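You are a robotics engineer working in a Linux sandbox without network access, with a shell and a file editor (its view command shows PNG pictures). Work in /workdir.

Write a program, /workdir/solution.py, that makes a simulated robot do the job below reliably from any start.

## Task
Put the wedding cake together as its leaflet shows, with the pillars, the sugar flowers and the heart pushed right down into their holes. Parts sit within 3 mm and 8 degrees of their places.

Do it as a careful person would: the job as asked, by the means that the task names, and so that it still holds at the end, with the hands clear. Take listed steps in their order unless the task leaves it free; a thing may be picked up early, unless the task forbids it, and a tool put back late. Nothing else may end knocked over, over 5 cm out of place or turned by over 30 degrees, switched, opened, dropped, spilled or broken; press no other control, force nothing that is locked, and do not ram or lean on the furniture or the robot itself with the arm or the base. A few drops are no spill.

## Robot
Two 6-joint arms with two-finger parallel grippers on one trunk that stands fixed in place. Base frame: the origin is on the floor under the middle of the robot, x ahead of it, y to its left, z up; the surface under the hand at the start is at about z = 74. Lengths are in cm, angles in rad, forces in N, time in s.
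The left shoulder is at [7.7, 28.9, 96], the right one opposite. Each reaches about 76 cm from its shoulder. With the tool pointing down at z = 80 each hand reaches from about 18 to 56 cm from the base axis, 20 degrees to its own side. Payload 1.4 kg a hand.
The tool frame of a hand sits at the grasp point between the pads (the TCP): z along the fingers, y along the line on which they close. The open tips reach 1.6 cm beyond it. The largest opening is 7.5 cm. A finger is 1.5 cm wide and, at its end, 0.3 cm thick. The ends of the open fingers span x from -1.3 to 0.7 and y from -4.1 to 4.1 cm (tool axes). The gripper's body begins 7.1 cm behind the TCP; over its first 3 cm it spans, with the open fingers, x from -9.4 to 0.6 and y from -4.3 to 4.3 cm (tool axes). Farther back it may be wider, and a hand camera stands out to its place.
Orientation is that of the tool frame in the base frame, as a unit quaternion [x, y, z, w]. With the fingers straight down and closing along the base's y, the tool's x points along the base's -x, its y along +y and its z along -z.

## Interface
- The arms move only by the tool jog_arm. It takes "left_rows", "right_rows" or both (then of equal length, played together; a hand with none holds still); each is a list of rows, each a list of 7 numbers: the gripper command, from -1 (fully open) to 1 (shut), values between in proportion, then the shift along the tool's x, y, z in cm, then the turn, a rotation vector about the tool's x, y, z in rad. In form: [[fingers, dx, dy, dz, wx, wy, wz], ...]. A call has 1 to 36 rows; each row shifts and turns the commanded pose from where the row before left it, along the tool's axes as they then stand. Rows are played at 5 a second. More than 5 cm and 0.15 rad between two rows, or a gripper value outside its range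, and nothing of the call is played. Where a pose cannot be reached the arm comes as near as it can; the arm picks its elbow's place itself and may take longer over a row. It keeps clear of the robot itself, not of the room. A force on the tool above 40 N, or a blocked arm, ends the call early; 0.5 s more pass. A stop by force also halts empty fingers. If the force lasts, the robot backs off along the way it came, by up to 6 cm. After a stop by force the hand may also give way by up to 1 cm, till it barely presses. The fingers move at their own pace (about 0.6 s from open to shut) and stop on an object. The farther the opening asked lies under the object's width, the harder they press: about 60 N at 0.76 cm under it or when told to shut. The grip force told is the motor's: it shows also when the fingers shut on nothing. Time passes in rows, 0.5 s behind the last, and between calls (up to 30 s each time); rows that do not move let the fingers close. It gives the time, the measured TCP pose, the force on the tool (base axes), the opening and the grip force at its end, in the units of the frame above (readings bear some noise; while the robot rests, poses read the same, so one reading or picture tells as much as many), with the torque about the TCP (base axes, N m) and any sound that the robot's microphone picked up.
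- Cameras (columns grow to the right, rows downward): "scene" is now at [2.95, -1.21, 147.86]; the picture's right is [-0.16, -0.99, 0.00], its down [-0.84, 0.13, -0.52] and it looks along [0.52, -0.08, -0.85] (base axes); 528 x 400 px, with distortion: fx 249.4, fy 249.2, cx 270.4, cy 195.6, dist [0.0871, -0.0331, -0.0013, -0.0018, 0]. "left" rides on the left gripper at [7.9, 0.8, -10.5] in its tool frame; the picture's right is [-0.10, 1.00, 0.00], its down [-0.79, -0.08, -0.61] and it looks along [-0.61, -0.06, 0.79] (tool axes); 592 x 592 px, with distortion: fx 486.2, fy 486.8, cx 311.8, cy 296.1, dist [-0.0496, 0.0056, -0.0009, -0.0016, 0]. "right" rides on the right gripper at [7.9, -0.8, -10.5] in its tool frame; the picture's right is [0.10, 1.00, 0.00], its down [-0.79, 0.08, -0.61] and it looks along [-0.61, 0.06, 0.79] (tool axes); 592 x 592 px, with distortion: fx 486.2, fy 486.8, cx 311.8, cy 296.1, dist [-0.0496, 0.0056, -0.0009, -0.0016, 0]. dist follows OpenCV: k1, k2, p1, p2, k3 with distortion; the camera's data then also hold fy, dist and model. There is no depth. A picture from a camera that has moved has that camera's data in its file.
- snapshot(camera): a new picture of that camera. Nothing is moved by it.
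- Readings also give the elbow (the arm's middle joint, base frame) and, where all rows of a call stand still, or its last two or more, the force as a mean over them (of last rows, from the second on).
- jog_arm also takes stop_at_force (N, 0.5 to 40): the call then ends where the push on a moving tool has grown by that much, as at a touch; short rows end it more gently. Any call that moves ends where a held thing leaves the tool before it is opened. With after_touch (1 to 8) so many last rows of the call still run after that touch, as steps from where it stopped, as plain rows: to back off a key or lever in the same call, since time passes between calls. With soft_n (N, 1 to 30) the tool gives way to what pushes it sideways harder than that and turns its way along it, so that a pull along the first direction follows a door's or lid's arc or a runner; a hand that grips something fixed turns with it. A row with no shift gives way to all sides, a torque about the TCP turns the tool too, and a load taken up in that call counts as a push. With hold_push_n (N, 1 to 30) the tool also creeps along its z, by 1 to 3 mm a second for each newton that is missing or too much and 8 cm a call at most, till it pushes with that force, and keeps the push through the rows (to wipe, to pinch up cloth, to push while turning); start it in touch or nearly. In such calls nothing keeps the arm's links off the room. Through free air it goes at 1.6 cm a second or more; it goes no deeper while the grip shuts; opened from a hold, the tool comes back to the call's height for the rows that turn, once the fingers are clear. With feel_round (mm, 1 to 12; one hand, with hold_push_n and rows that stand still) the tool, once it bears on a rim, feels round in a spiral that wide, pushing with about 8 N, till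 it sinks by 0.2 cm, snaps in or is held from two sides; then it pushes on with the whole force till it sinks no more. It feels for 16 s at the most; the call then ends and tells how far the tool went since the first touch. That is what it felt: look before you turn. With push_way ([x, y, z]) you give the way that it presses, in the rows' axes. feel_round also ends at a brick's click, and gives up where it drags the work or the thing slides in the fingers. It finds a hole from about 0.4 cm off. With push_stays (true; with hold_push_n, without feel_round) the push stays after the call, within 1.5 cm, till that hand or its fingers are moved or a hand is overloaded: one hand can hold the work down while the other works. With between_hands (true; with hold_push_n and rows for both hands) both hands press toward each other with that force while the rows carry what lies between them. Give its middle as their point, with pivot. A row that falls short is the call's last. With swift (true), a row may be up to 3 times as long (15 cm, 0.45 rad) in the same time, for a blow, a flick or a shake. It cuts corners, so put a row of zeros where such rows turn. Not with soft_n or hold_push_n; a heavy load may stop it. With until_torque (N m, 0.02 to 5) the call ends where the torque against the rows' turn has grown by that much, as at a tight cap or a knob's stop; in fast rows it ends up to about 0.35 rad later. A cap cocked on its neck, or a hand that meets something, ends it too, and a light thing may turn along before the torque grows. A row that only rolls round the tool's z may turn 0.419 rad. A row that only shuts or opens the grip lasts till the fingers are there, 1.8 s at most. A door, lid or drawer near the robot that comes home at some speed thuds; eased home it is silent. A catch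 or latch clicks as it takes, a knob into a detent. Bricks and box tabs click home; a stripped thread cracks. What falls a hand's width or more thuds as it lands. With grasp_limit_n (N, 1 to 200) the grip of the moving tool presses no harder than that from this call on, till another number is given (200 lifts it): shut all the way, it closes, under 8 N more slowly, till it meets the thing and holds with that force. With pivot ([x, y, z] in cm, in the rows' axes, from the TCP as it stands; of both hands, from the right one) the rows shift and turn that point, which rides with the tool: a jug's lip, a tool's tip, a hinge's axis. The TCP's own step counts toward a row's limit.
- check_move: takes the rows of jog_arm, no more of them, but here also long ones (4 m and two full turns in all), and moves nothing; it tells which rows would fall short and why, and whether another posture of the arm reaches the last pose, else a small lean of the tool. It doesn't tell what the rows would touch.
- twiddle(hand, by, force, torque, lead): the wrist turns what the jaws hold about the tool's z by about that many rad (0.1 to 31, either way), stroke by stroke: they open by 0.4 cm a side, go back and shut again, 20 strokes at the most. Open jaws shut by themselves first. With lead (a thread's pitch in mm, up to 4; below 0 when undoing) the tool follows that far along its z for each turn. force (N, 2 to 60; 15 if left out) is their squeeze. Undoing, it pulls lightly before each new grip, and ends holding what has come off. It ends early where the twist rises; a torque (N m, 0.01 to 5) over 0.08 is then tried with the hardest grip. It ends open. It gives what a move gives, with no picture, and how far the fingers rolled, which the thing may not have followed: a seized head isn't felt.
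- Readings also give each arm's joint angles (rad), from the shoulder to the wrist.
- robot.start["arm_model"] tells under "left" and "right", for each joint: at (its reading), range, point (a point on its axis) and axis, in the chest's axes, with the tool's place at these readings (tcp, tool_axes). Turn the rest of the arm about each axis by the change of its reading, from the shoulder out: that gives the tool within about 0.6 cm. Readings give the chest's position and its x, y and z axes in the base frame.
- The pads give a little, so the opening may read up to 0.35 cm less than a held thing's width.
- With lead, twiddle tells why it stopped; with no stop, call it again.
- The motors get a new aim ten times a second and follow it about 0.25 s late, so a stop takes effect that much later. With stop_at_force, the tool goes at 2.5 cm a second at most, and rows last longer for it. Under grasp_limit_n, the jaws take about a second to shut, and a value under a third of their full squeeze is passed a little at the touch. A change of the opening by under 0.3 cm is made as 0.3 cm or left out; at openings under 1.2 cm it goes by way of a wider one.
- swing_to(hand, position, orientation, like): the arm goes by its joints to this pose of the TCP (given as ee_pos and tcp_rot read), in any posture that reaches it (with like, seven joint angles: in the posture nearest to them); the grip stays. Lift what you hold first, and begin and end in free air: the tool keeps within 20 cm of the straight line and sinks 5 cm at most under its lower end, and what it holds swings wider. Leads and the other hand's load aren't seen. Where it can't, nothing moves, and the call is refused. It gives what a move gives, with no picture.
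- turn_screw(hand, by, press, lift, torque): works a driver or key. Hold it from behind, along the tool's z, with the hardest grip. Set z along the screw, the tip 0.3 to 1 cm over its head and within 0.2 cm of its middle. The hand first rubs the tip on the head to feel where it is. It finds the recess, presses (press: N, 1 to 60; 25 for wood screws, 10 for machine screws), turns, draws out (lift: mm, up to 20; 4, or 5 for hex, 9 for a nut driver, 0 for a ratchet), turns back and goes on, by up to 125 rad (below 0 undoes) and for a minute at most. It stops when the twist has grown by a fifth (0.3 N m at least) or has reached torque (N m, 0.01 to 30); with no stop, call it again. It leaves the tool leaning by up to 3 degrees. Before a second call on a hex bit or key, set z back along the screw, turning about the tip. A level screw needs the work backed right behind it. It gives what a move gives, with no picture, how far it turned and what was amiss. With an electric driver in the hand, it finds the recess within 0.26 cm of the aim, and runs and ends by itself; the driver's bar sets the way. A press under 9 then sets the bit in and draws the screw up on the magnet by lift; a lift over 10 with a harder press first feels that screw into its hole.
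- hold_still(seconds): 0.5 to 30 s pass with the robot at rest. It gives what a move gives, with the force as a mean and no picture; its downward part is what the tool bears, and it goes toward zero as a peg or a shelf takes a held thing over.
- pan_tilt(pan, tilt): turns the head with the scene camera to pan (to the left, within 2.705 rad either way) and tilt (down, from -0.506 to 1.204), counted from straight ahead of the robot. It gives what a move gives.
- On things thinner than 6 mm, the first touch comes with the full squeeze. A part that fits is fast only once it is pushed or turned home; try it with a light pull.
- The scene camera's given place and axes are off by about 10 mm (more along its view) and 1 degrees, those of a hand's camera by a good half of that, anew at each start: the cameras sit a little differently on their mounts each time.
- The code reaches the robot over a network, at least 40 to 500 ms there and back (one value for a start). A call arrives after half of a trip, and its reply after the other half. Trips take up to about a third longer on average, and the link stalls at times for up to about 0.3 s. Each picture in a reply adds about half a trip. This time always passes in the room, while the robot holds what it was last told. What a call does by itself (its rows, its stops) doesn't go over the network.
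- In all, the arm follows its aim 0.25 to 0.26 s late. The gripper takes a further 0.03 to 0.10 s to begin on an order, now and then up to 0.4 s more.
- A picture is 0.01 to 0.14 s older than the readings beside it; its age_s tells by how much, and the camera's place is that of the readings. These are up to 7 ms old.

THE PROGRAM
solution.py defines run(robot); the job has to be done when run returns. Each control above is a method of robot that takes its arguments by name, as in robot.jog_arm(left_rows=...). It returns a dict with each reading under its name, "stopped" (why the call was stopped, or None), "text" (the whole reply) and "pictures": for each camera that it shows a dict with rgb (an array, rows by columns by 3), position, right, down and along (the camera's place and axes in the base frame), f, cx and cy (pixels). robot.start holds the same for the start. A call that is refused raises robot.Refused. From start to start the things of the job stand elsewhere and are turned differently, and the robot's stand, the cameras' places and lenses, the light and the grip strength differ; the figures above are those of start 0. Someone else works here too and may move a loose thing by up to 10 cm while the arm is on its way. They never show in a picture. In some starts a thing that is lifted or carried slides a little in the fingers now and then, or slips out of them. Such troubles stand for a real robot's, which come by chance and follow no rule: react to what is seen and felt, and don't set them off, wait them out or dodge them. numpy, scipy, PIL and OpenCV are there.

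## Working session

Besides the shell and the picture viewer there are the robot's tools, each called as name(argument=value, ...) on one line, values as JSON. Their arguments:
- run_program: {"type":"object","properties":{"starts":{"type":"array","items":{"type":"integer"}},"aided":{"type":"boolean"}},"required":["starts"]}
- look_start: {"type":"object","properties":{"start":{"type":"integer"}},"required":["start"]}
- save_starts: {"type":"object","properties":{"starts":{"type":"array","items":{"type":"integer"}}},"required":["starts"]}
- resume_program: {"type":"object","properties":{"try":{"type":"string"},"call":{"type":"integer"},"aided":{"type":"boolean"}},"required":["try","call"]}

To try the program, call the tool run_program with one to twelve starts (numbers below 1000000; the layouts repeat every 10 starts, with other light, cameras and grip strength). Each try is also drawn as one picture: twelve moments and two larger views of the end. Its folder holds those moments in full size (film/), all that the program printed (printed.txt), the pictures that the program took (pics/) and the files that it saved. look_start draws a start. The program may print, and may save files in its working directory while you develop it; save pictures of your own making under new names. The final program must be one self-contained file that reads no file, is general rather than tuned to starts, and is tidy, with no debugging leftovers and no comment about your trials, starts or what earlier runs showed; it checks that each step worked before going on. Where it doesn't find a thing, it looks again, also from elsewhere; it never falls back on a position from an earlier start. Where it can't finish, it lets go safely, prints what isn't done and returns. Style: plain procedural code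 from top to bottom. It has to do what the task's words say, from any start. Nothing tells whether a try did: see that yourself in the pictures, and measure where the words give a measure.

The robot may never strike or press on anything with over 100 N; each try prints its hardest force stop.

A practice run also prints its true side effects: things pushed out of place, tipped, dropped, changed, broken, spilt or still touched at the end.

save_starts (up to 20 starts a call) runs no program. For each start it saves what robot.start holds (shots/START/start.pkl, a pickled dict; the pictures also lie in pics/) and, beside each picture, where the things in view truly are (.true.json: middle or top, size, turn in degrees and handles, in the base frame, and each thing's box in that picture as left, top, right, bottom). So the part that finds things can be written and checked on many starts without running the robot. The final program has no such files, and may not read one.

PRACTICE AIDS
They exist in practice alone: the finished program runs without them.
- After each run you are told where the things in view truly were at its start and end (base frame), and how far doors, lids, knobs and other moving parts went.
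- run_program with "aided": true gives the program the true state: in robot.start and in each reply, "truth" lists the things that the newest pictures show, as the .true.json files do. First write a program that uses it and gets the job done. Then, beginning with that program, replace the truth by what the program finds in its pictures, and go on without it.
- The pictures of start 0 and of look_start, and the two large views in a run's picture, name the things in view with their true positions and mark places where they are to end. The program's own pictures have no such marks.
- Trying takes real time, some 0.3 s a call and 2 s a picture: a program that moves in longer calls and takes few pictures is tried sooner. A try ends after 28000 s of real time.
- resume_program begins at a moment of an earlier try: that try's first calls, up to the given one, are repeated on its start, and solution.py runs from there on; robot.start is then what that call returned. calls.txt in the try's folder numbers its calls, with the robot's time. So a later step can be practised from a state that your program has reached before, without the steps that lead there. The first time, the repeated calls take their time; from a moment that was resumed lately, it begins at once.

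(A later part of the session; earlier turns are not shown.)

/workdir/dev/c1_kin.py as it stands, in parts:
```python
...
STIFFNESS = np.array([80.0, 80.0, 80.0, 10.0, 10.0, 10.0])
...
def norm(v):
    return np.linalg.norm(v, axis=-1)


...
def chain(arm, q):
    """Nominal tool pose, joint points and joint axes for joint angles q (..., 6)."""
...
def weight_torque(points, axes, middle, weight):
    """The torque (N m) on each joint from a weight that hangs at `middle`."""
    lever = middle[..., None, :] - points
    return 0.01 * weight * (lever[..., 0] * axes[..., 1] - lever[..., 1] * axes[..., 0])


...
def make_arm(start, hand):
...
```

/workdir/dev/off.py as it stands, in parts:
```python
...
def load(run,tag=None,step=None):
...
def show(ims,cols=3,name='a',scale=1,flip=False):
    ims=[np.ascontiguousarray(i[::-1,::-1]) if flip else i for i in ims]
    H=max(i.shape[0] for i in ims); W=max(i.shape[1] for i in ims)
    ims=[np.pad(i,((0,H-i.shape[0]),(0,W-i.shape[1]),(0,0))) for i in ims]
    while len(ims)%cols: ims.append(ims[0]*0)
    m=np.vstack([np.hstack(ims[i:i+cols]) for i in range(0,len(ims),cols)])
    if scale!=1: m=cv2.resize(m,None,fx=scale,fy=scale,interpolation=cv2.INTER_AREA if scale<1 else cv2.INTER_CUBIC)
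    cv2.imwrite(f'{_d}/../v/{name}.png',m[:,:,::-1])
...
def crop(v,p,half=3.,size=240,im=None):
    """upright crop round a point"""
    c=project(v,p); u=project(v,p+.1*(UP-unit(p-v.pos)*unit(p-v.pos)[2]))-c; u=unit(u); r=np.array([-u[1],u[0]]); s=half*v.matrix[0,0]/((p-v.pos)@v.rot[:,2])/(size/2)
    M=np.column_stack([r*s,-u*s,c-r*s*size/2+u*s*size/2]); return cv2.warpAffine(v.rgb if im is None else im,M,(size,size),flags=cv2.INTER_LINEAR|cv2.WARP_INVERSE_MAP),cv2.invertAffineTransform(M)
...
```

```bash
cd /workdir; cat dev/off.py; dev/o <<'E'
L=load('052_start69','sits',14)
print(len(L))
for v in L: print([ (t['name'],t['centre'],t.get('tilt'),t.get('size')) for t in v.truth if 'tier' in t['name']], v.off)
show([crop(v, v.thing[1]+np.array([0,0,1.5]), 9, 440) for v in L[:4]]) if 0 else None
E
```

```text
import sys,pickle,os
_d=os.path.dirname(os.path.abspath(__file__))
import glob as _g
for _f in [_d+'/c1_kin.py',_d+'/c15_parts.py']+sorted(_g.glob(_d+'/c[2-9]*_*.py'),key=lambda f:f.replace('_','!'))+[_d+'/x_dev.py']: exec(compile(open(_f).read(),_f,'exec'))
np.set_printoptions(precision=2,suppress=True,linewidth=200)
_st=pickle.load(open(_d+'/../shots/0/start.pkl','rb'))
def records(run):
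    f=open(f'{_d}/../runs/{run}/log.pkl','rb')
    while True:
        try: d=pickle.load(f)
        except EOFError: return
        yield from d if isinstance(d,list) else [d]
def load(run,tag=None,step=None):
    out=[]
    for d in records(run):
        if tag and d['tag'] not in tag.split() or step is not None and d['step'] not in np.atleast_1d(step): continue
        v=Record(**d); v.rgb=cv2.imdecode(v.png,1)
        if 'step' in d: v.rgb=np.ascontiguousarray(v.rgb[...,::-1])
        v.arm=None; v.colours=None
        if v.hand: v.arm=make_arm(_st,v.hand); set_errors(v.arm,v.errors); v.arm.table_colour=getattr(v,'table',None)
        out.append(v)
    return out
def show(ims,cols=3,name='a',scale=1,flip=False):
    ims=[np.ascontiguousarray(i[::-1,::-1]) if flip else i for i in ims]
    H=max(i.shape[0] for i in ims); W=max(i.shape[1] for i in ims)
    ims=[np.pad(i,((0,H-i.shape[0]),(0,W-i.shape[1]),(0,0))) for i in ims]
    while len(ims)%cols: ims.append(ims[0]*0)
    m=np.vstack([np.hstack(ims[i:i+cols]) for i in range(0,len(ims),cols)])
    if scale!=1: m=cv2.resize(m,None,fx=scale,fy=scale,interpolation=cv2.INTER_AREA if scale<1 else cv2.INTER_CUBIC)
    cv2.imwrite(f'{_d}/../v/{name}.png',m[:,:,::-1])
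RUNS=['032_start%d'%s for s in (20,21,22,23,24)]+['031_start15']+['032_start%d'%s for s in (26,27,28,29)]
def scene(run):
    V=load(run); a,b,cake=pickle.load(open(f'{_d}/../runs/{run}/cal2.pkl','rb')); T=[]
    for v in V[1:]: set_errors(v.arm,a if v.hand=='left' else b); place_view(v)
    for v in V:
        for t in v.truth or []:
            if not any(u['name']==t['name'] and norm(np.subtract(u['centre'],t['centre']))<.5 for u in T): T.append(dict(t))
    c=[t for t in T if t['name']=='bottom cake tier'][0]; a=cake[2]-np.radians(c['yaw']+90); c0=np.array([*c['centre'][:2],0])
    for t in T: t['p']=turn(2,a)@(t['centre']-c0)+[*cake[:2],0]; t['a']=np.radians(t['yaw'])+a
    return V[1:],cake,T,V[0]
import json
def pic_views(run, arms):
    out=[]; last={}
    for f in sorted(_g.glob(f'{_d}/../runs/{run}/pics/*.png')):
        h=f.split('_')[-1][:-4]
        if h=='scene' or '/000_' in f: continue
        d=json.load(open(f[:-4]+'.json')); arm=arms[h]
        v=Record(arm=arm,file=f,rgb=cv2.imread(f)[:,:,::-1],dist=np.array(d['dist'],float),matrix=np.array([[d['f'],0,d['cx']],[0,d['fy'],d['cy']],[0,0,1]]),pos=np.array(d['position']),rot=np.column_stack([d['right'],d['down'],d['along']]),gap=7.5)
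        rot=v.rot@arm.mount_rot.T; v.q=nominal_joints(arm,v.pos-rot@arm.mount_pos,rot); v.heading=np.sign(v.q-last.get(h,v.q)); last[h]=v.q; place_view(v); out.append(v)
    return out

def world_of(run):
    V,cake,T,H=scene(run)
    for h in HANDS:
        vs=[v for v in V if v.hand==h]; tc=table_colour(vs,cake)
        for v in vs: v.arm.table_colour=tc
    w=Record(cake=cake,things=[],fixtures=dict(cake=[(*cake[:2],0,0,0,9.9,82.2),(*cake[:2],0,0,0,12,75.2)]),random=np.random.default_rng(0))
    return w,V,T
COL={1:(40,90,50),2:(80,120,255),4:(255,255,255),8:(170,110,50),16:(0,255,0),32:(255,230,0),64:(255,100,200),128:(255,0,0),256:(30,30,30),0:(0,0,80)}
def paint(v):
    c=colours(v); im=np.zeros(c.shape+(3,),np.uint8)
    for k,x in COL.items(): im[c==k]=x
    return im
def overlay(v,things,im=None,col=(0,255,255)):
    im=v.rgb.copy() if im is None else im
    for t in things:
        if (middle_of(t)-v.pos)@v.rot[:,2]<6: continue
        for c,p in t.kind.looks: cv2.polylines(im,[cv2.convexHull(np.int32(8*project(v,t.foot+p@frame_of(t).T)))],True,{'collar':(255,0,0),'heart':(255,0,255),'rosebud':(0,0,255)}.get(t.kind.name,col),1,cv2.LINE_AA,3)
    return im
def layout(i):
    d=pickle.load(open(_d+'/layouts.pkl','rb'))[i]; K={k.name:k for k in KINDS}
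    w=Record(cake=d['cake'],fixtures=d['fixtures'],things=[make_thing(K[n],f,a,y) for n,f,a,y in d['things']],random=np.random.default_rng(0),arms={h:make_arm(_st,h) for h in HANDS},T=d['T'])
    for a,e in zip(w.arms.values(),d['errors']):
        set_errors(a,e); a.q=np.array([0.75*a.side,-0.3,1.6,1.4,0,0]); a.gap=7.5; a.pos,a.rot=true_pose(a,a.q)
    return upgrade(w)
def plan_picture(w,S=5):
    im=np.full((62*S,130*S,3),230,np.uint8); P=lambda p:(int((65-p[1])*S),int((80-p[0])*S))
    for name,ss in w.fixtures.items():
        for x,y,yaw,l,wd,r,top in ss:
            if r: cv2.circle(im,P((x,y)),int(r*S),(120,120,120),1)
            else: cv2.polylines(im,[np.int32([P(np.array([x,y,0])+turn(2,yaw)@[a*l,b*wd,0]) for a,b in ((1,1),(1,-1),(-1,-1),(-1,1))])],True,(120,120,120),1)
    C={'middle tier':(200,150,150),'top tier':(200,150,150),'pillar':(0,0,0),'heart':(255,0,255),'collar':(200,150,0),'large rose':(255,0,0),'rose':(255,100,160),'rosebud':(0,150,0)}
    for t in w.things:
        m=middle_of(t); cv2.circle(im,P(m),int(t.kind.spot[1]*S),C[t.kind.name],-1 if t.axis[2]>.95 else 2); cv2.line(im,P(m),P(t.foot),(0,0,0),2)
        if t.axis[2]<.95: cv2.putText(im,'%d'%np.degrees(np.arccos(t.axis[2].clip(-1,1))),P(m+[2,-1.5,0]),0,.4,(0,0,200))
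    for a in w.arms.values():
        cv2.circle(im,P(a.base),int(59.7*S),(150,200,255),1)
    return im

DEV.f=sys.stdout
def th(d): return make_thing(next(k for k in KINDS if k.name==d[0]),d[1],d[2],d[3])
def crop(v,p,half=3.,size=240,im=None):
    """upright crop round a point"""
    c=project(v,p); u=project(v,p+.1*(UP-unit(p-v.pos)*unit(p-v.pos)[2]))-c; u=unit(u); r=np.array([-u[1],u[0]]); s=half*v.matrix[0,0]/((p-v.pos)@v.rot[:,2])/(size/2)
    M=np.column_stack([r*s,-u*s,c-r*s*size/2+u*s*size/2]); return cv2.warpAffine(v.rgb if im is None else im,M,(size,size),flags=cv2.INTER_LINEAR|cv2.WARP_INVERSE_MAP),cv2.invertAffineTransform(M)
def mark(im,M,v,pts,col,line=False):
    P=project(v,np.atleast_2d(pts))@M[:,:2].T+M[:,2]
    if line: cv2.polylines(im,[np.int32(8*P)],False,col,1,cv2.LINE_AA,3)
    else:
        for p in P: cv2.circle(im,tuple(np.int32(8*p)),12,col,-1,cv2.LINE_AA,3)
def sights(V,size=200):
    out=[]
    for v in V:
        t=th(v.guess); r=t.kind.edge[-1][1]; im,M=crop(v,t.foot+.2*UP,2.2+1.1*r,size); mark(im,M,v,v.marks,(0,255,0) if v.anchored else (255,0,255))
        f=th(v.guess); f.foot=v.fit[0]; f.squash=getattr(v,'squash',np.eye(3)); P=(project(v,f.foot+(ring(f.kind.ribbon[1],np.arange(0,360,6))+f.kind.ribbon[0]*UP)@(f.squash@tipped_to(v.fit[1])).T) if f.kind.ribbon else outline_of(v,f,f.foot,v.fit[1])[0][::2])@M[:,:2].T+M[:,2]
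        for p in P: cv2.circle(im,tuple(np.int32(8*p)),5,(255,0,0),-1,cv2.LINE_AA,3)
        cv2.putText(im,'%d%s'%(v.step,v.hand[0]),(2,12),0,.45,(0,0,255)); out.append(im)
    return out
def fits(V,size=200):
    out=[]
    for v in V:
        t=th(v.thing); im,M=crop(v,middle_of(t),2.5+t.kind.spot[1]*1.2+2*(t.kind is PILLAR),size)
        for c,p in t.kind.looks: cv2.polylines(im,[cv2.convexHull(np.int32(8*(project(v,t.foot+p@frame_of(t).T)@M[:,:2].T+M[:,2])))],True,(0,255,255),1,cv2.LINE_AA,3)
        cv2.putText(im,'%d%s %s %.2f'%(v.step,v.hand[0],v.tag,v.thing[4]),(2,12),0,.45,(255,255,0)); out.append(im)
    return out
4
[('bottom cake tier', [45.6, 0.0, 78.1], 0, [24.0, 24.0, 8.2]), ('middle cake tier', [45.6, 0.0, 91.5], 0, [13.8, 13.8, 9.5]), ('top cake tier', [42.5, 3.1, 96.0], 90, [5.5, 5.5, 5.2])] [ 0.94 -0.51  0.  ]
[('bottom cake tier', [45.6, 0.0, 78.1], 0, [24.0, 24.0, 8.2]), ('middle cake tier', [45.6, 0.0, 91.5], 0, [13.8, 13.8, 9.5]), ('top cake tier', [42.5, 3.1, 96.0], 90, [5.5, 5.5, 5.2])] [ 0.94 -0.51  0.  ]
[('bottom cake tier', [45.6, 0.0, 78.1], 0, [24.0, 24.0, 8.2]), ('middle cake tier', [45.6, 0.0, 91.5], 0, [13.8, 13.8, 9.5]), ('top cake tier', [42.5, 3.1, 96.0], 90, [5.5, 5.5, 5.2])] [ 0.94 -0.51  0.  ]
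[('bottom cake tier', [45.6, 0.0, 78.1], 0, [24.0, 24.0, 8.2]), ('middle cake tier', [45.6, 0.0, 91.5], 0, [13.8, 13.8, 9.5]), ('top cake tier', [42.5, 3.1, 96.0], 90, [5.5, 5.5, 5.2])] [ 0.94 -0.51  0.  ]
```

```bash
cd /workdir; dev/o <<'E'
L=load('052_start69','sits tier',14)+load('052_start69','sight',14)[-2:]+load('052_start69','sight',15)[:1]
c=np.array([46.54,-.51,96.])
show([crop(v, c+[-1.5,1.5,0], 7, 330)[0] for v in L],4)
E
```

```text
(no output)
```

View /workdir/v/a.png

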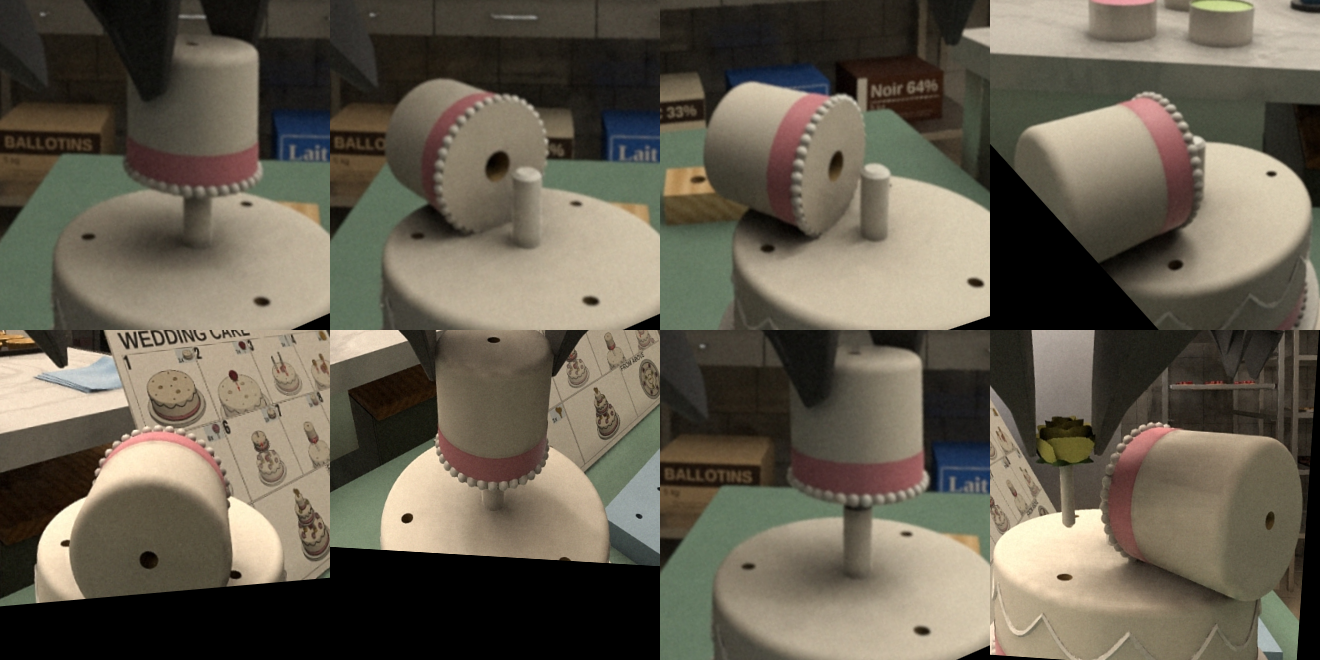

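```bash
cd /workdir; W=170 dev/st 052_start64 13 '^FETCH|quality|holes|^    turn' 60 | tail -48
```

```text
  watch ([.74 .63 -.23] 24.99 2.66) t 1905.20
    sight r [-.12 .15 .01] 0.41 moved [.18 -.15 .33] tip [-.34 .54 .89] axis [.13 .11 .99]
  watch ([.97 -.21 -.14] 25.42 2.21) t 1910.10
    sight r [.01 .09 -.01] 0.42 moved [-.02 -.09 -.15] tip [-.45 .45 .83] axis [.16 .10 .98]
   aim 0 miss [-.72 .21 -.30] twist [-.05 -.08 -.05] doubt 0.05 (T [-.12 .09 .11] tilt 10 yaw 31.00)
    sight r [.01 .09 -.01] 0.41 moved [-.01 -.05 .01] tip [-.87 .63 .35] axis [.09 .14 .99]
  watch ([-.01 .98 -.20] 25.49 2.50) t 1922.00
    sight r [.08 .01 .02] 0.41 moved [.22 .01 -.00] tip [-.67 .59 .31] axis [.08 .16 .98]
   aim 1 miss [-.94 .35 -.82] twist [-.00 -.02 -.22] doubt 0.04 (T [-.10 -.04 .11] tilt 10 yaw 29.00)
    sight r [.08 .01 .02] 0.41 moved [.07 .01 .03] tip [-.71 .74 -.29] axis [.11 .13 .99]
  watch ([.94 .22 -.24] 27.56 1.55) t 1932.20
    sight r [-.01 -.04 -.05] 0.41 moved [.00 -.01 .00] tip [-.69 .71 -.26] axis [.11 .13 .99]
   aim 2 miss [-.97 .47 -1.40] twist [.00 .00 .19] doubt 0.04 (T [-.06 .10 .08] tilt 10 yaw 18.00)
    sight r [-.01 -.04 -.05] 0.41 moved [.10 -.32 .02] tip [-.70 .56 .01] axis [.10 .14 .99]
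   aim 3 miss [-.97 .32 -1.12] twist [-.00 -.01 -.04] doubt 0.22 (T [.04 .16 .11] tilt 10 yaw 32.00)
    sight r [-.01 -.04 -.05] 0.41 moved [.01 -.02 .01] tip [-.90 .69 -.44] axis [.11 .14 .98]
   aim 4 miss [-1.18 .46 -1.57] twist [-.00 -.02 -.02] doubt 0.25 (T [.17 .15 .06] tilt 10 yaw 31.00)
    sight r [-.01 -.04 -.05] 0.40 moved [-.08 .27 -.03] tip [-.54 .72 .70] axis [.07 .15 .99]
   aim 5 miss [-.81 .48 -.44] twist [.00 .01 -.04] doubt 0.26 (T [.10 .19 .12] tilt 9 yaw 31.00)
    sight r [-.01 -.04 -.05] 0.41 moved [-.02 .05 -.05] tip [-.68 .82 -.12] axis [.08 .14 .99]
   aim 6 miss [-.96 .58 -1.25] twist [-.00 .00 -.04] doubt 0.30 (T [.10 .10 .03] tilt 9 yaw 31.00)
    sight r [-.01 -.04 -.05] 0.41 moved [-.01 .00 -.06] tip [-.73 .73 -.42] axis [.06 .16 .99]
   aim 7 miss [-1.01 .49 -1.56] twist [.02 .03 -.02] doubt 0.31 (T [.05 .12 .04] tilt 9 yaw 30.00)
  TRY 0 [-.52 .63 .27] out 0.97 t 1953.50
  watch ([.34 .93 -.17] 26.04 1.26) t 1961.70
    sight r [-.08 .05 .00] 0.41 moved [-.33 .12 .14] tip [-.84 .66 1.04] axis [.14 .10 .99]
  watch ([.92 -.31 -.22] 29.57 0.69) t 1968.50
    sight r [.01 -.02 .07] 0.41 moved [.05 .17 -.05] tip [-.72 .80 1.09] axis [.15 .09 .98]
   aim 0 miss [-.99 .54 -.04] twist [-.05 -.07 -.02] doubt 0.04 (T [.09 .07 .03] tilt 10 yaw 29.00)
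    sight r [.01 -.02 .07] 0.38 moved [-.06 -.27 .11] tip [-.92 .58 .33] axis [.09 .15 .99]
  watch ([-.17 .98 -.13] 26.53 0.37) t 1981.80
    sight r [-.06 -.01 -.11] 0.41 moved [.31 .06 -.15] tip [-.55 .47 .27] axis [.08 .16 .98]
   aim 1 miss [-.84 .21 -.86] twist [.03 .04 .15] doubt 0.04 (T [-.01 .08 .06] tilt 10 yaw 29.00)
    sight r [-.06 -.01 -.11] 0.41 moved [.03 .00 .02] tip [-.34 .19 .32] axis [.09 .15 .99]
  watch ([.70 .45 -.56] 25.64 0.30) t 1991.40
    sight r [-.10 .11 -.05] -0.34 moved [.05 -.18 -.11] tip [-.34 .17 .36] axis [.08 .15 .99]
  watch ([.92 .40 -.01] 25.02 -0.10) t 1995.60
    sight r None 0.40 moved [.08 -.16 -.05] tip [-.36 .25 .34] axis [.08 .14 .99]
   aim 2 miss [-.64 -.01 -.79] twist [.00 .01 -.01] doubt 0.20 (T [.06 -.13 .08] tilt 10 yaw 37.00)
    sight r None 0.32 moved [.02 -.02 -.16] tip [-.57 .67 -.01] axis [.08 .13 .99]
   aim 3 miss [-.86 .42 -1.14] twist [-.02 -.01 -.16] doubt 0.20 (T [.02 -.01 .02] tilt 9 yaw 37.00)
    sight r None 0.41 moved [.08 -.14 -.18] tip [-.73 .83 -.37] axis [.12 .12 .99]
   aim 4 miss [-1.02 .58 -1.50] twist [-.03 -.04 -.04] doubt 0.29 (T [.24 -.00 -.01] tilt 10 yaw 32.00)
    sight r None 0.40 moved [-.05 .14 -.23] tip [-.59 .77 -.38] axis [.08 .13 .99]
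   aim 5 miss [-.88 .51 -1.51] twist [-.01 .00 -.03] doubt 0.29 (T [.10 .10 -.11] tilt 10 yaw 29.00)
    sight r None 0.41 moved [-.10 .23 -.15] tip [-.67 .71 .16] axis [.05 .15 .99]
   aim 6 miss [-.96 .45 -.97] twist [.01 .04 -.03] doubt 0.29 (T [.05 .16 -.05] tilt 9 yaw 28.00)
    sight r None 0.41 moved [-.11 .24 -.17] tip [-.63 .64 -.34] axis [.04 .15 .99]
```

```bash
cd /workdir; cat dev/c1_kin.py | sed -n 1,158p; cat dev/c5_grasp.py; dev/o <<'E'
for v in load('052_start64','yaw',13)[:10]: print(v.hand, v.q, v.tool_pos)
E
```

```text
from itertools import combinations
from types import SimpleNamespace as Record

import cv2
import numpy as np
from scipy.optimize import least_squares
from scipy.spatial.transform import Rotation

# Lengths are in cm, angles in rad, forces in N.

HANDS = ("left", "right")
AHEAD, UP = np.array([1.0, 0.0, 0.0]), np.array([0.0, 0.0, 1.0])
TABLE_Z = 74.0
HEADINGS = np.radians(np.arange(0, 360, 10.0))

# The arm: shoulder offset, upper arm, forearm, wrist link, and the TCP as seen from the wrist.
SHOULDER, UPPER_ARM, FOREARM, WRIST = 2.0, 26.4, 25.225, 7.4
TOOL = np.array([4.4, 0.0, 16.63])
ELBOW_BEND = 0.2402
JOINT_LOW = np.array([-2.4, -1.535, 0.0, -1.296, -1.536, -2.059])
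JOINT_HIGH = np.array([2.4, 2.059, 2.814, 1.776, 1.536, 2.059])
STIFFNESS = np.array([80.0, 80.0, 80.0, 10.0, 10.0, 10.0])
FRICTION = np.array([0.006, 0.021, 0.012, 0.014, 0.013, 0.012])  # how far a joint trails its command
DROOP = np.array([0, 0, 0.005, 0, 0, 0])  # and how far it hangs below it
FINGERTIP = np.array([0.48, 3.97, 1.6])

# The errors that calibration finds for each arm: name, count and expected size.
ERRORS = (("cam_shift", [0.7] * 3), ("cam_turn", [0.01] * 3), ("zero", [0.006, 0.008, 0.007, 0.045, 0.03, 0.045]),
          ("sag", [1e-6, 0.003, 0.004, 0.006, 0.006, 1e-6]), ("play", [0.001] * 6),
          ("base_shift", [0.25] * 3), ("base_turn", [0.004] * 2))
ERROR_SIZE = np.concatenate([size for _, size in ERRORS])
USUAL_PLAY = np.array([0.0024, 0.0014, 0.0006, 0.0009, 0.001, 0.002])


def unit(v):
    v = np.asarray(v, float)
    return v / np.maximum(np.linalg.norm(v, axis=-1, keepdims=True), 1e-9)


def norm(v):
    return np.linalg.norm(v, axis=-1)


def turn(axis, angle):
    """Rotation matrices about the x (0), y (1) or z (2) axis."""
    angle = np.asarray(angle, float)
    i, j = (axis + 1) % 3, (axis + 2) % 3
    m = np.zeros(angle.shape + (3, 3))
    m[..., axis, axis] = 1
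    m[..., i, i] = m[..., j, j] = np.cos(angle)
    m[..., j, i] = np.sin(angle)
    m[..., i, j] = -m[..., j, i]
    return m


def rotation(vector):
    return Rotation.from_rotvec(vector).as_matrix()


def rotvec(matrix):
    return Rotation.from_matrix(matrix).as_rotvec()


def apply(matrices, vectors):
    return (matrices @ np.asarray(vectors, float)[..., None])[..., 0]


def leaning(heading, lean, roll=0.0):
    """The tool pointing down, tipped by `lean` toward the compass direction `heading`."""
    return turn(2, heading) @ turn(1, np.pi - np.asarray(lean)) @ turn(2, roll)


def chain(arm, q):
    """Nominal tool pose, joint points and joint axes for joint angles q (..., 6)."""
    r1 = turn(2, q[..., 0])
    r2 = r1 @ turn(1, q[..., 1])
    r3 = r2 @ turn(1, q[..., 2])
    r4 = r3 @ turn(1, q[..., 3])
    rot = r4 @ turn(0, q[..., 4]) @ turn(2, q[..., 5])
    shoulder = arm.base + SHOULDER * r1[..., 0]
    elbow = shoulder + UPPER_ARM * r2[..., 2]
    knuckle = elbow + FOREARM * r3[..., 2]
    wrist = knuckle + WRIST * r4[..., 2]
    points = np.stack([arm.base + 0 * wrist, shoulder, elbow, knuckle, wrist, wrist], -2)
    axes = np.stack([r1[..., 2], r1[..., 1], r1[..., 1], r1[..., 1], r4[..., 0], rot[..., 2]], -2)
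    return wrist + rot @ TOOL, rot, points, axes


def nominal_joints(arm, pos, rot):
    """Joint angles for nominal tool poses; NaN where the arm is too short."""
    w = pos - rot @ TOOL - arm.base
    q0 = np.arctan2(w[..., 1], w[..., 0])
    m = turn(2, -q0) @ rot
    pitch = (np.arctan2(m[..., 0, 2], m[..., 2, 2]) + 1) % (2 * np.pi) - 1
    r = np.hypot(w[..., 0], w[..., 1]) - SHOULDER - WRIST * np.sin(pitch)
    z = w[..., 2] - WRIST * np.cos(pitch)
    c = (r * r + z * z - UPPER_ARM ** 2 - FOREARM ** 2) / (2 * UPPER_ARM * FOREARM)
    q2 = np.where(np.abs(c) <= 1.003, np.arccos(np.clip(c, -1, 1)), np.nan)
    q1 = np.arctan2(r, z) - np.arctan2(FOREARM * np.sin(q2), UPPER_ARM + FOREARM * np.cos(q2))
    return np.stack([q0, q1, q2, pitch - q1 - q2, np.arcsin(np.clip(-m[..., 1, 2], -1, 1)),
                     np.arctan2(m[..., 1, 0], m[..., 1, 1])], -1)


def joint_room(q):
    """How far the nearest joint is from its limit; negative out of reach."""
    return np.nan_to_num(np.minimum(q - JOINT_LOW, JOINT_HIGH - q).min(-1), nan=-9.0)


def weight_torque(points, axes, middle, weight):
    """The torque (N m) on each joint from a weight that hangs at `middle`."""
    lever = middle[..., None, :] - points
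    return 0.01 * weight * (lever[..., 0] * axes[..., 1] - lever[..., 1] * axes[..., 0])


def gravity_torque(arm, q):
    pos, rot, points, axes = chain(arm, q)
    middles = [(points[..., i, :] + points[..., i + 1, :]) / 2 for i in (1, 2, 3)]
    middles += [points[..., 4, :] + reach * rot[..., 2] for reach in (1.0, 6.5)] + [pos]
    return sum((np.arange(6) <= link + 1) * weight_torque(points, axes, middle, weight)
               for link, (weight, middle) in enumerate(zip((12.8, 8.8, 4.4, 3.4, 7.8, arm.weight), middles)))


def set_errors(arm, values):
    arm.errors = values
    parts = np.split(values, np.cumsum([len(size) for _, size in ERRORS])[:-1])
    for (name, _), part in zip(ERRORS, parts):
        setattr(arm, name, part)
    arm.base_rot = rotation([*arm.base_turn, 0])
    arm.cam_pos = arm.mount_pos + arm.cam_shift
    arm.cam_rot = arm.mount_rot @ rotation(arm.cam_turn)


def true_pose(arm, q, heading=0.0, torque=None):
    """Where the tool really is at motor readings q, after the joints last moved by `heading`."""
    torque = gravity_torque(arm, q) if torque is None else torque
    pos, rot = chain(arm, q + arm.zero + arm.sag * torque - (USUAL_PLAY + arm.play) * heading)[:2]
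    return arm.base + arm.base_shift + (pos - arm.base) @ arm.base_rot.T, arm.base_rot @ rot


def joints_for(arm, pos, rot):
    """The motor readings at which the tool really has this pose."""
    pos = arm.base + (pos - arm.base - arm.base_shift) @ arm.base_rot
    q = nominal_joints(arm, pos, arm.base_rot.T @ rot) - arm.zero
    return q - arm.sag * gravity_torque(arm, q)


def make_arm(start, hand):
    side = 1 if hand == "left" else -1
    along = unit([-0.609, -0.0597 * side, 0.791])
    right = unit(np.cross(np.cross(along, [-0.0977 * side, 0.9952, 0]), along))
    first, second = start["arm_model"][hand]["point"][:2]
    arm = Record(name=hand, side=side, base=np.array([*first[:2], second[2]]) + start["chest position"],
                 mount_pos=np.array([7.92, 0.79 * side, -10.47]),
                 mount_rot=np.column_stack([right, np.cross(along, right), along]),
                 q=None, heading=np.zeros(6), grip=-1.0, sights=[], failed=[], tips=None, load=None, weight=0.0,
                 stiction=FRICTION, trail=FRICTION, droop=DROOP)
    set_errors(arm, np.zeros(len(ERROR_SIZE)))
    return arm


# ---------------------------------------------------------------- choosing postures

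SEAT_LEANS = np.radians(np.arange(10, 81, 10.0))
ANY_LEANS = np.radians(np.arange(-170, 181, 10.0))
LYING = 1.2  # the tilt of a flower that rests on its head and the end of its stem


def open_gap(thing):
    return np.clip(thing.widths[1] + 1.4, 2.4, 7.5)


def ease_of(q):
    """A preference for postures away from the joints' limits and from the stretched arm."""
    return np.minimum(joint_room(q), 0.3) + np.minimum(np.nan_to_num(q[..., 2]), 0.7) \
        - 0.1 * np.nan_to_num(np.abs(q[..., 4:])).sum(-1)


def rate(world, arm, pos, rot, steps, gripped=None, least=-0.1):
    """How good many tool poses are over steps of (rise, way back along the fingers, opening); -9 if they won't do."""
    room = np.full(len(pos), 9.0)
    for rise, back, gap in steps:
        live = room > least
        q = joints_for(arm, pos[live] + rise * UP - back * rot[live, :, 2], rot[live])
        room[live] = np.minimum(room[live], clearance(world, arm, q, gap, gripped))
    return np.where(room > least, np.interp(room, (-1, 0, 0.6), (-3, 0, 1.2)) + ease_of(joints_for(arm, pos, rot)), -9)


def seat_scores(world, arm, seat, foot, rots):
    """How good these orientations of the tool are for putting a part, held with its foot there, into the seat."""
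    depth, width = seat.travel, seat.kind.widths[1]
    steps = ((-depth, 0, width + 0.6), (-depth / 2, 0, width), (0, 0, width), (2.2, 0, width), (-depth, 3.5, width + 0.6))
    return rate(world, arm, seat.point - rots @ foot, rots, steps)


def seat_merits(world, seat):
    """For each hand, how good each lean on the part and each side to grip it from is for this seat."""
    kind, merits = seat.kind, {hand: [] for hand in HANDS}
    for lean in SEAT_LEANS:
        rots = leaning(world.cake[2] + kind.headings, lean)
        for hand, arm in world.arms.items():
            scores = seat_scores(world, arm, seat, PINCH - kind.grip * rots[0, 2], rots)
            merits[hand].append(np.tile(scores.reshape(kind.turns, -1).max(0), kind.turns) - 0.8 * abs(lean - kind.lean))
    return {hand: np.array(merit) for hand, merit in merits.items()}


def grasp_scores(world, arm, thing, rots, least=-0.1):
    """How good these orientations of the tool are for gripping a part and lifting it."""
    gap, point = open_gap(thing), grip_point(thing)
    steps = ((0, 0, gap), (0, 2, gap), (0, 4.5, gap), (lift_for(world, thing), 0, thing.widths[1]))
    scores = rate(world, arm, point - rots @ PINCH, rots, steps, point, least) - np.abs(rots[:, 2, 1])
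    for place, rot in arm.failed:
        scores -= 2.5 * np.exp(-(norm(place - point) / 3) ** 2 - (norm(rots[:, :, 2] - rot[:, 2]) / 0.5) ** 2)
    return scores


def grip_point(thing):
    return thing.foot + thing.grip * thing.axis


def lift_for(world, thing):
    """How far the thing has to be lifted to come clear of its holder."""
    return 1.5 + max(support_at(world, grip_point(thing) + UP) - thing.foot[2], 0)


def best_grasp(world, thing, merits, leans=SEAT_LEANS):
    """The best way to grip the thing across its axis, given each hand's merit at each lean."""
    best = Record(score=-9.0, thing=thing)
    for hand, merit in merits.items():
        arm, useful = world.arms[hand], merit > -4
        if useful.any():
            rots = frame_of(thing) @ leaning(thing.kind.headings, leans[:, None])[useful]
            scores = grasp_scores(world, arm, thing, rots) + merit[useful]
            if scores.max() > best.score:
                best = Record(score=scores.max(), thing=thing, arm=arm, rot=rots[scores.argmax()],
                              grip=thing.grip, widths=thing.widths)
    return best


def grasp_to_lay_down(world, thing):
    """The best grip that only serves to lay the part down elsewhere."""
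    slant = np.abs(ANY_LEANS - LYING * (thing.kind in FLOWERS) - 0.15)
    slant = np.minimum(slant, np.abs(ANY_LEANS + LYING - 0.15))
    merit = np.tile(3 - 1.5 * np.maximum(slant[:, None] - 0.65, 0), len(thing.kind.headings))
    return best_grasp(world, thing, dict.fromkeys(HANDS, merit), ANY_LEANS)


def grasp_in_corner(world, thing):
    """Such a grip for a part that is hemmed in: askew, by a flower's stem, or brushing what is beside it."""
    best, kind = Record(score=-9.0, thing=thing), thing.kind
    across = frame_of(thing) @ leaning(HEADINGS, ANY_LEANS[:, None]).reshape(-1, 3, 3)
    ways = [(kind.grip, kind.widths, 0.0)] + [(kind.grip, kind.widths, 0.45), (1.0, (0.5, 0.6), 0.0)] * (kind in FLOWERS)
    for grip, widths, skew in ways:
        trial = Record(**dict(vars(thing), grip=grip, widths=widths))
        rots = across @ rotation(world.random.uniform(-1, 1, (len(across), 3)) * [skew, 0.1, skew])
        for arm in world.arms.values():
            scores = grasp_scores(world, arm, trial, rots, -0.6) + 2 - np.abs(rots[:, :, 1] @ thing.axis)
            if scores.max() > best.score:
                best = Record(score=scores.max(), thing=thing, arm=arm, rot=rots[scores.argmax()], grip=grip, widths=widths)
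    return best
left [-0.43  0.85  0.51  1.1   0.21  0.03] [56.8   2.94 96.62]
left [-0.42  0.72  0.79  0.9   0.26  0.07] [56.01  3.44 96.05]
left [-0.39  0.85  0.57  1.08  0.4   0.28] [56.48  3.56 95.46]
left [-0.42  0.8   0.63  1.04  0.26  0.09] [56.19  3.5  95.78]
left [-0.42  0.86  0.54  1.11  0.28  0.13] [56.27  3.55 95.38]
left [-0.42  0.79  0.65  1.02  0.28  0.13] [56.23  3.52 96.47]
left [-0.42  0.78  0.69  0.99  0.28  0.13] [56.16  3.55 95.71]
left [-0.42  0.72  0.82  0.88  0.29  0.13] [55.86  3.62 95.36]
left [-0.42  0.88  0.45  1.16  0.29  0.15] [56.6   3.23 96.73]
left [-0.41  0.77  0.71  0.97  0.32  0.15] [56.24  3.54 95.95]
```

```bash
cd /workdir; dev/o <<'E'
G,N=pickle.load(open('runs/052_start64/glides.pkl','rb'))
print(len(G),len(N))
E
ls -la runs/052_start64/*.pkl | tail -5; awk '$1>=975 && $1<=1012' runs/052_start64/calls.txt | cut -c1-200 | head -40
```

```text
365 159
-rw-r--r-- 1 agent agent    27787 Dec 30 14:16 runs/052_start64/w5.pkl
-rw-r--r-- 1 agent agent    27786 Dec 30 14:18 runs/052_start64/w6.pkl
-rw-r--r-- 1 agent agent    27787 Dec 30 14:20 runs/052_start64/w7.pkl
-rw-r--r-- 1 agent agent    27787 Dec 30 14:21 runs/052_start64/w8.pkl
-rw-r--r-- 1 agent agent    27786 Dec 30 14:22 runs/052_start64/w9.pkl
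975 1868.3 s jog_arm
976 1869.5 s hold_still
977 1870.8 s hold_still
978 1872.0 s hold_still
979 1873.2 s hold_still
980 1874.3 s hold_still
981 1875.5 s hold_still
982 1876.6 s jog_arm
983 1878.3 s hold_still
984 1879.7 s jog_arm
985 1880.8 s hold_still
986 1882.0 s hold_still
987 1883.2 s hold_still
988 1884.4 s hold_still
989 1885.6 s hold_still
990 1886.8 s hold_still
991 1889.3 s jog_arm
992 1889.5 s snapshot
993 1897.4 s jog_arm
994 1900.3 s jog_arm
995 1900.5 s snapshot
996 1905.2 s jog_arm
997 1905.4 s snapshot
998 1910.1 s jog_arm
999 1910.3 s snapshot
1000 1913.1 s jog_arm
1001 1913.2 s snapshot
1002 1913.5 s snapshot
1003 1922.0 s jog_arm
1004 1922.2 s snapshot
1005 1925.4 s jog_arm
1006 1925.6 s snapshot
1007 1925.9 s snapshot
1008 1932.2 s jog_arm
1009 1932.4 s snapshot
1010 1935.4 s jog_arm
1011 1935.6 s snapshot
1012 1935.9 s snapshot
```

```bash
cd /workdir; for s in 60 61 62 63 65 66 67 68 69; do echo "-- $s"; W=110 dev/st 052_start$s 13 '^FETCH|quality|holes|^    |watch|inspect|yaw [0-9-]*\.[0-9]*$XX|last look|at grip|plan|^  yaw|CHECK|preload|caged' 26 | sed 's/(T.*//; s/doubt.*//' | grep -E 'aim [0-3]|TRY|sunk|lifted|FAIL' | head -9; done
```

```text
-- 60
  lifted gap 0.94 6.00 lean 0.70 pinch [-.15 .00 1.06] 
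   aim 0 miss [.28 .14 .00] twist [-.01 -.01 .02] 
   aim 1 miss [-.03 .27 .00] twist [-.01 .00 .04] 
   aim 2 miss [.07 .18 .00] twist [-.02 -.01 -.04] 
   aim 3 miss [-.02 .07 -.09] twist [-.00 -.01 .00] 
   sunk [-.07 .06 -.71] [-5.00 3.30 -6.70] 0.94 
  TRY 0 [-.75 -1.26 -.29] IN 1.44 t 2260.00
-- 61
  lifted gap 0.97 6.20 lean 0.52 pinch [-.12 -.00 1.07] 
  PUT FAILED True 0.00
  lifted gap 0.95 5.50 lean 0.52 pinch [-.14 -.00 1.02] 
   aim 0 miss [.22 .18 .07] twist [-.00 .00 .06] 
   aim 1 miss [-.15 .16 .00] twist [-.02 -.01 .00] 
   aim 2 miss [-.21 .11 .00] twist [-.03 -.01 .01] 
   aim 3 miss [.04 .17 .00] twist [-.03 .00 -.00] 
   sunk [-.26 .14 -.73] [1.50 -.80 -4.20] 0.95 
  TRY 0 [-.84 -1.12 -.38] IN 1.46 t 2302.00
-- 62
  lifted gap 0.99 5.80 lean 0.52 pinch [-.18 -.00 1.03] 
   aim 0 miss [.07 -.04 .00] twist [-.01 -.01 .08] 
   aim 1 miss [.06 -.02 .00] twist [-.02 .02 .01] 
   sunk [-.14 .02 -.88] [-3.50 3.10 -5.30] 0.99 
  TRY 0 [-.56 -1.04 -.58] IN 1.51 t 1549.10
-- 63
  lifted gap 0.90 5.20 lean 0.52 pinch [-.20 .00 1.05] 
   aim 0 miss [-.15 .10 .00] twist [-.01 -.00 .07] 
   aim 1 miss [-.26 .44 -.09] twist [-.01 -.01 -.01] 
   aim 2 miss [.07 .11 .00] twist [.01 .01 -.00] 
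   aim 3 miss [-.05 .07 .00] twist [.01 .01 -.00] 
   sunk [-.07 .14 -.32] [-4.40 2.20 -2.50] 0.90 
  TRY 0 [.18 .56 -.01] out 0.90 t 1440.50
   aim 0 miss [.33 .08 .00] twist [.01 .05 .05] 
   aim 1 miss [-.16 .31 -.20] twist [-.01 -.02 -.04] 
-- 65
  lifted gap 0.96 5.80 lean 0.52 pinch [-.13 -.00 1.08] 
   aim 0 miss [-.25 .11 .00] twist [-.02 -.01 -.01] 
   aim 1 miss [-.23 .17 .00] twist [-.01 -.01 -.00] 
   aim 2 miss [-.21 .04 .00] twist [-.01 -.01 -.00] 
   aim 3 miss [-.22 .11 .00] twist [-.01 -.01 -.00] 
   sunk [-.32 .20 -.15] [-.10 -.80 -1.50] 0.96 
  TRY 0 [-.69 .20 .17] out 0.96 t 1594.90
   aim 0 miss [-.68 .37 .00] twist [.04 -.02 .02] 
   aim 1 miss [-.49 .61 -.09] twist [-.02 -.02 -.01] 
-- 66
  lifted gap 0.81 7.60 lean 0.52 pinch [-.17 .00 1.04] 
   aim 0 miss [1.06 -.52 .00] twist [-.03 -.05 .05] 
   aim 1 miss [-.98 .42 -.04] twist [-.05 -.05 -.57] 
   aim 2 miss [-.36 .16 -.50] twist [.05 .04 .56] 
   aim 3 miss [.16 .23 -.22] twist [-.01 -.01 .03] 
  TRY 0 [.42 .38 1.43] out 0.81 t 2054.70
   aim 0 miss [-.16 .05 .44] twist [-.01 .01 -.00] 
   aim 1 miss [.01 .07 -.21] twist [-.02 -.02 -.02] 
   aim 2 miss [-.03 -.03 -.07] twist [.00 -.00 .02] 
-- 67
  lifted gap 0.92 7.80 lean 0.87 pinch [-.14 -.00 1.03] 
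   aim 0 miss [-.31 .61 .00] twist [-.01 -.01 .11] 
   aim 1 miss [.00 .46 -.27] twist [-.02 .00 -.00] 
   aim 2 miss [-.22 .17 .00] twist [-.02 -.05 -.22] 
   aim 3 miss [-.39 .35 -.40] twist [-.00 .01 .08] 
   sunk [-.08 -.02 -.21] [-3.10 2.90 -4.70] 0.92 
  TRY 0 [.14 .37 .11] out 0.92 t 1654.90
   aim 0 miss [-.19 .27 .06] twist [.02 .03 .40] 
   aim 1 miss [.17 .41 .00] twist [-.06 -.05 -.40] 
-- 68
  lifted gap 0.99 5.50 lean 0.52 pinch [-.15 -.00 1.17] 
   aim 0 miss [-.15 .01 .00] twist [-.02 -.02 -.03] 
   aim 1 miss [-.12 .18 .00] twist [-.02 .00 .01] 
   aim 2 miss [-.05 .07 .00] twist [-.01 .01 -.00] 
   sunk [-.23 .13 -.83] [.00 -.10 -4.30] 0.99 
  TRY 0 [-.66 -.86 -.41] IN 1.48 t 1680.50
-- 69
  lifted gap 0.92 5.40 lean 0.52 pinch [-.10 .00 1.08] 
   aim 0 miss [-.31 -.07 -.43] twist [-.03 -.03 -.10] 
   aim 1 miss [-.64 .33 -.39] twist [-.02 -.02 -.02] 
   aim 2 miss [-.13 .10 .00] twist [-.02 .01 -.02] 
   aim 3 miss [-.14 .08 .00] twist [-.02 .01 -.02] 
   sunk [-.27 .31 -.83] [-.80 .30 -4.60] 0.92 
  TRY 0 [-1.11 -1.08 -.52] IN 1.44 t 1819.50
```

```bash
cd /workdir; dev/o <<'E'
np.set_printoptions(precision=0,suppress=True,linewidth=200)
for s in (60,61,62,63,65,66,67,68,69):
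    G,N=pickle.load(open(f'runs/052_start{s}/glides.pkl','rb'))
    n=[x for x in N if x[8]==13 and x[7]>3]
    if not n: continue
    a=make_arm(_st,n[0][0]); 
    W=np.array([x[2] for x in n]); D=np.array([x[3] for x in n]); q=n[-1][1]
    pos,_,pts,ax=chain(a,q); sag=weight_torque(pts,ax,pos,1.)/STIFFNESS
    # glides near that posture with load
    g=[x for x in G if x[0]==n[0][0] and x[8] and norm(x[3][:4]-q[:4])<.35 and x[1]==.25]
    print(s,n[0][0][0],len(n),'sag/N',1e3*sag,'wanted',1e3*W.mean(0),'excess',1e3*(D-W).mean(0),'| glide',len(g),-1e3*np.mean([x[6] for x in g],0),'sd',1e3*np.std([x[6] for x in g],0))
E
```

```text
60 l 8 sag/N [ 0.  7.  5. 13. -2.  1.] wanted [ 0. -2.  0. -4.  4.  0.] excess [ 0.  1. -1.  6. -2.  0.] | glide 7 [ 1.  5. -6.  6. -2.  0.] sd [1. 3. 7. 6. 6. 2.]
61 l 9 sag/N [ 0.  6.  4.  7. -2.  1.] wanted [ 0.  0.  0. -4.  2.  0.] excess [-0.  0.  0.  3. -2. -0.] | glide 5 [ 0. -1.  1.  4. -3.  0.] sd [1. 3. 2. 5. 6. 2.]
63 l 9 sag/N [ 0.  6.  4.  7. -2.  1.] wanted [ 0. -2.  0. -4.  3.  0.] excess [ 0.  0.  1.  1. -2. -0.] | glide 10 [2. 4. 0. 7. 0. 1.] sd [ 2.  8. 14.  9.  3.  2.]
65 l 31 sag/N [ 0.  6.  4.  6. -1. -0.] wanted [ 0. -1.  0. -6. -2.  0.] excess [-0. -0.  1.  4.  1. -0.] | glide 7 [ 0. -3.  6. 10.  2. -1.] sd [1. 3. 8. 7. 3. 4.]
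66 l 6 sag/N [ 0.  6.  4.  9. -3.  1.] wanted [ 0. -1.  0. -2.  2.  0.] excess [-0.  5.  0.  1. -1.  0.] | glide 13 [-1.  5. -5.  4. -4. -0.] sd [1. 5. 6. 5. 4. 2.]
67 l 46 sag/N [ 0.  7.  5. 15.  1.  1.] wanted [ 0. -1.  0. -5.  2.  0.] excess [ 0.  1.  0.  3. -0.  0.] | glide 26 [ 1.  3. -0.  7. -1.  1.] sd [1. 3. 6. 7. 3. 2.]
68 l 3 sag/N [ 0.  6.  4.  9. -3.  1.] wanted [ 0.  0.  0. -7.  2.  0.] excess [-0. -0.  1.  5. -2.  0.] | glide 6 [-2.  3.  0.  3. -4.  0.] sd [1. 4. 5. 3. 3. 3.]
69 l 12 sag/N [ 0.  6.  4.  6. -3.  1.] wanted [ 0. -1.  0. -7.  1.  0.] excess [-0. -0.  1.  5. -1. -0.] | glide 8 [-1.  1.  3.  8. -2.  0.] sd [ 3.  5. 12.  8.  4.  3.]
```

```bash
cd /workdir; dev/o <<'E'
np.set_printoptions(precision=1,suppress=True,linewidth=200)
import glob
R=[]
for d in sorted(glob.glob('runs/052_start6[0-35-9]')):
    G,N=pickle.load(open(d+'/glides.pkl','rb'))
    n=[x for x in N if x[8]==13 and x[7]>3]
    if not n: continue
    a=make_arm(_st,n[0][0]); q=n[-1][1]
    g=[x for x in G if x[0]==n[0][0] and x[8] and norm(x[3][:4]-q[:4])<.35 and x[1]==.25]
    for x in g:
        pos,_,pts,ax=chain(a,x[3]); sag=weight_torque(pts,ax,pos,1.)/STIFFNESS
        R.append((int(d[-2:]),sag,x[5],-x[6],x[7],x[9]))
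for j in (1,2,3,4):
    A=np.array([[r[1][j],r[2][j]] for r in R if abs(r[2][j])>.9]); b=np.array([r[3][j] for r in R if abs(r[2][j])>.9])
    x=np.linalg.lstsq(A,b,rcond=None)[0]; print(j,len(b),'dweight',x[0],'dfric',1e3*x[1],'res',1e3*np.std(b-A@x))
for s in sorted({r[0] for r in R}):
    rr=[r for r in R if r[0]==s]; print(s,[(int(r[2][3]),round(r[3][3]/r[1][3],1)) for r in rr if abs(r[2][3])>.9][:9],1e3*rr[-1][4][1:4],1e3*rr[-1][5][1:4])
E
```

```text
1 75 dweight 0.44275670535689476 dfric 0.2084916220318131 res 5.081683021971743
2 75 dweight -0.1759376873488671 dfric -2.2087431295091164 res 8.73490055975159
3 71 dweight 0.5333073285950268 dfric -2.0920538093981755 res 7.037992313436966
4 68 dweight 1.0117464138408043 dfric 1.1417785225792412 res 4.330386124019903
60 [(-1, np.float64(-0.1)), (-1, np.float64(1.2)), (-1, np.float64(0.5)), (-1, np.float64(-0.1)), (-1, np.float64(0.8)), (-1, np.float64(0.9)), (-1, np.float64(0.2))] [25.4 11.4 16.5] [12.5 -7.6  9.5]
61 [(-1, np.float64(-1.5)), (-1, np.float64(0.8)), (-1, np.float64(1.5)), (-1, np.float64(0.5))] [22.1 18.  11.3] [ 3.9  3.1 -0. ]
63 [(-1, np.float64(2.4)), (-1, np.float64(0.6)), (-1, np.float64(0.9)), (-1, np.float64(1.4)), (-1, np.float64(0.3)), (1, np.float64(2.3)), (1, np.float64(0.4)), (-1, np.float64(0.1)), (-1, np.float64(-1.3))] [21.3 13.4 16.5] [ 5.4  7.8 -6.2]
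65 [(-1, np.float64(1.0)), (-1, np.float64(2.5)), (1, np.float64(1.6)), (1, np.float64(1.5)), (-1, np.float64(3.0))] [23.4 17.8 14.9] [2.2 8.9 2.5]
66 [(-1, np.float64(0.0)), (-1, np.float64(-1.1)), (1, np.float64(1.1)), (-1, np.float64(0.2)), (-1, np.float64(1.3)), (1, np.float64(1.1)), (-1, np.float64(0.2)), (-1, np.float64(1.0)), (1, np.float64(0.6))] [23.3 16.8 17.2] [ 8.6 -5.7 12.4]
67 [(-1, np.float64(1.5)), (-1, np.float64(0.7)), (1, np.float64(0.2)), (1, np.float64(0.4)), (1, np.float64(1.2)), (-1, np.float64(0.9)), (1, np.float64(0.9)), (-1, np.float64(1.2)), (1, np.float64(0.4))] [22.8 18.4 22.3] [14.2 -4.2 12.8]
68 [(-1, np.float64(0.4)), (-1, np.float64(1.1)), (1, np.float64(-0.8)), (-1, np.float64(0.9)), (-1, np.float64(0.4))] [23.1 18.  14.8] [ 1.8  8.6 -3.4]
69 [(-1, np.float64(-3.5)), (-1, np.float64(1.6)), (1, np.float64(-0.6)), (-1, np.float64(1.8)), (-1, np.float64(2.5)), (-1, np.float64(2.2)), (-1, np.float64(3.4))] [20.1 15.7 13.8] [ 8.9 -4.9  5.6]
```

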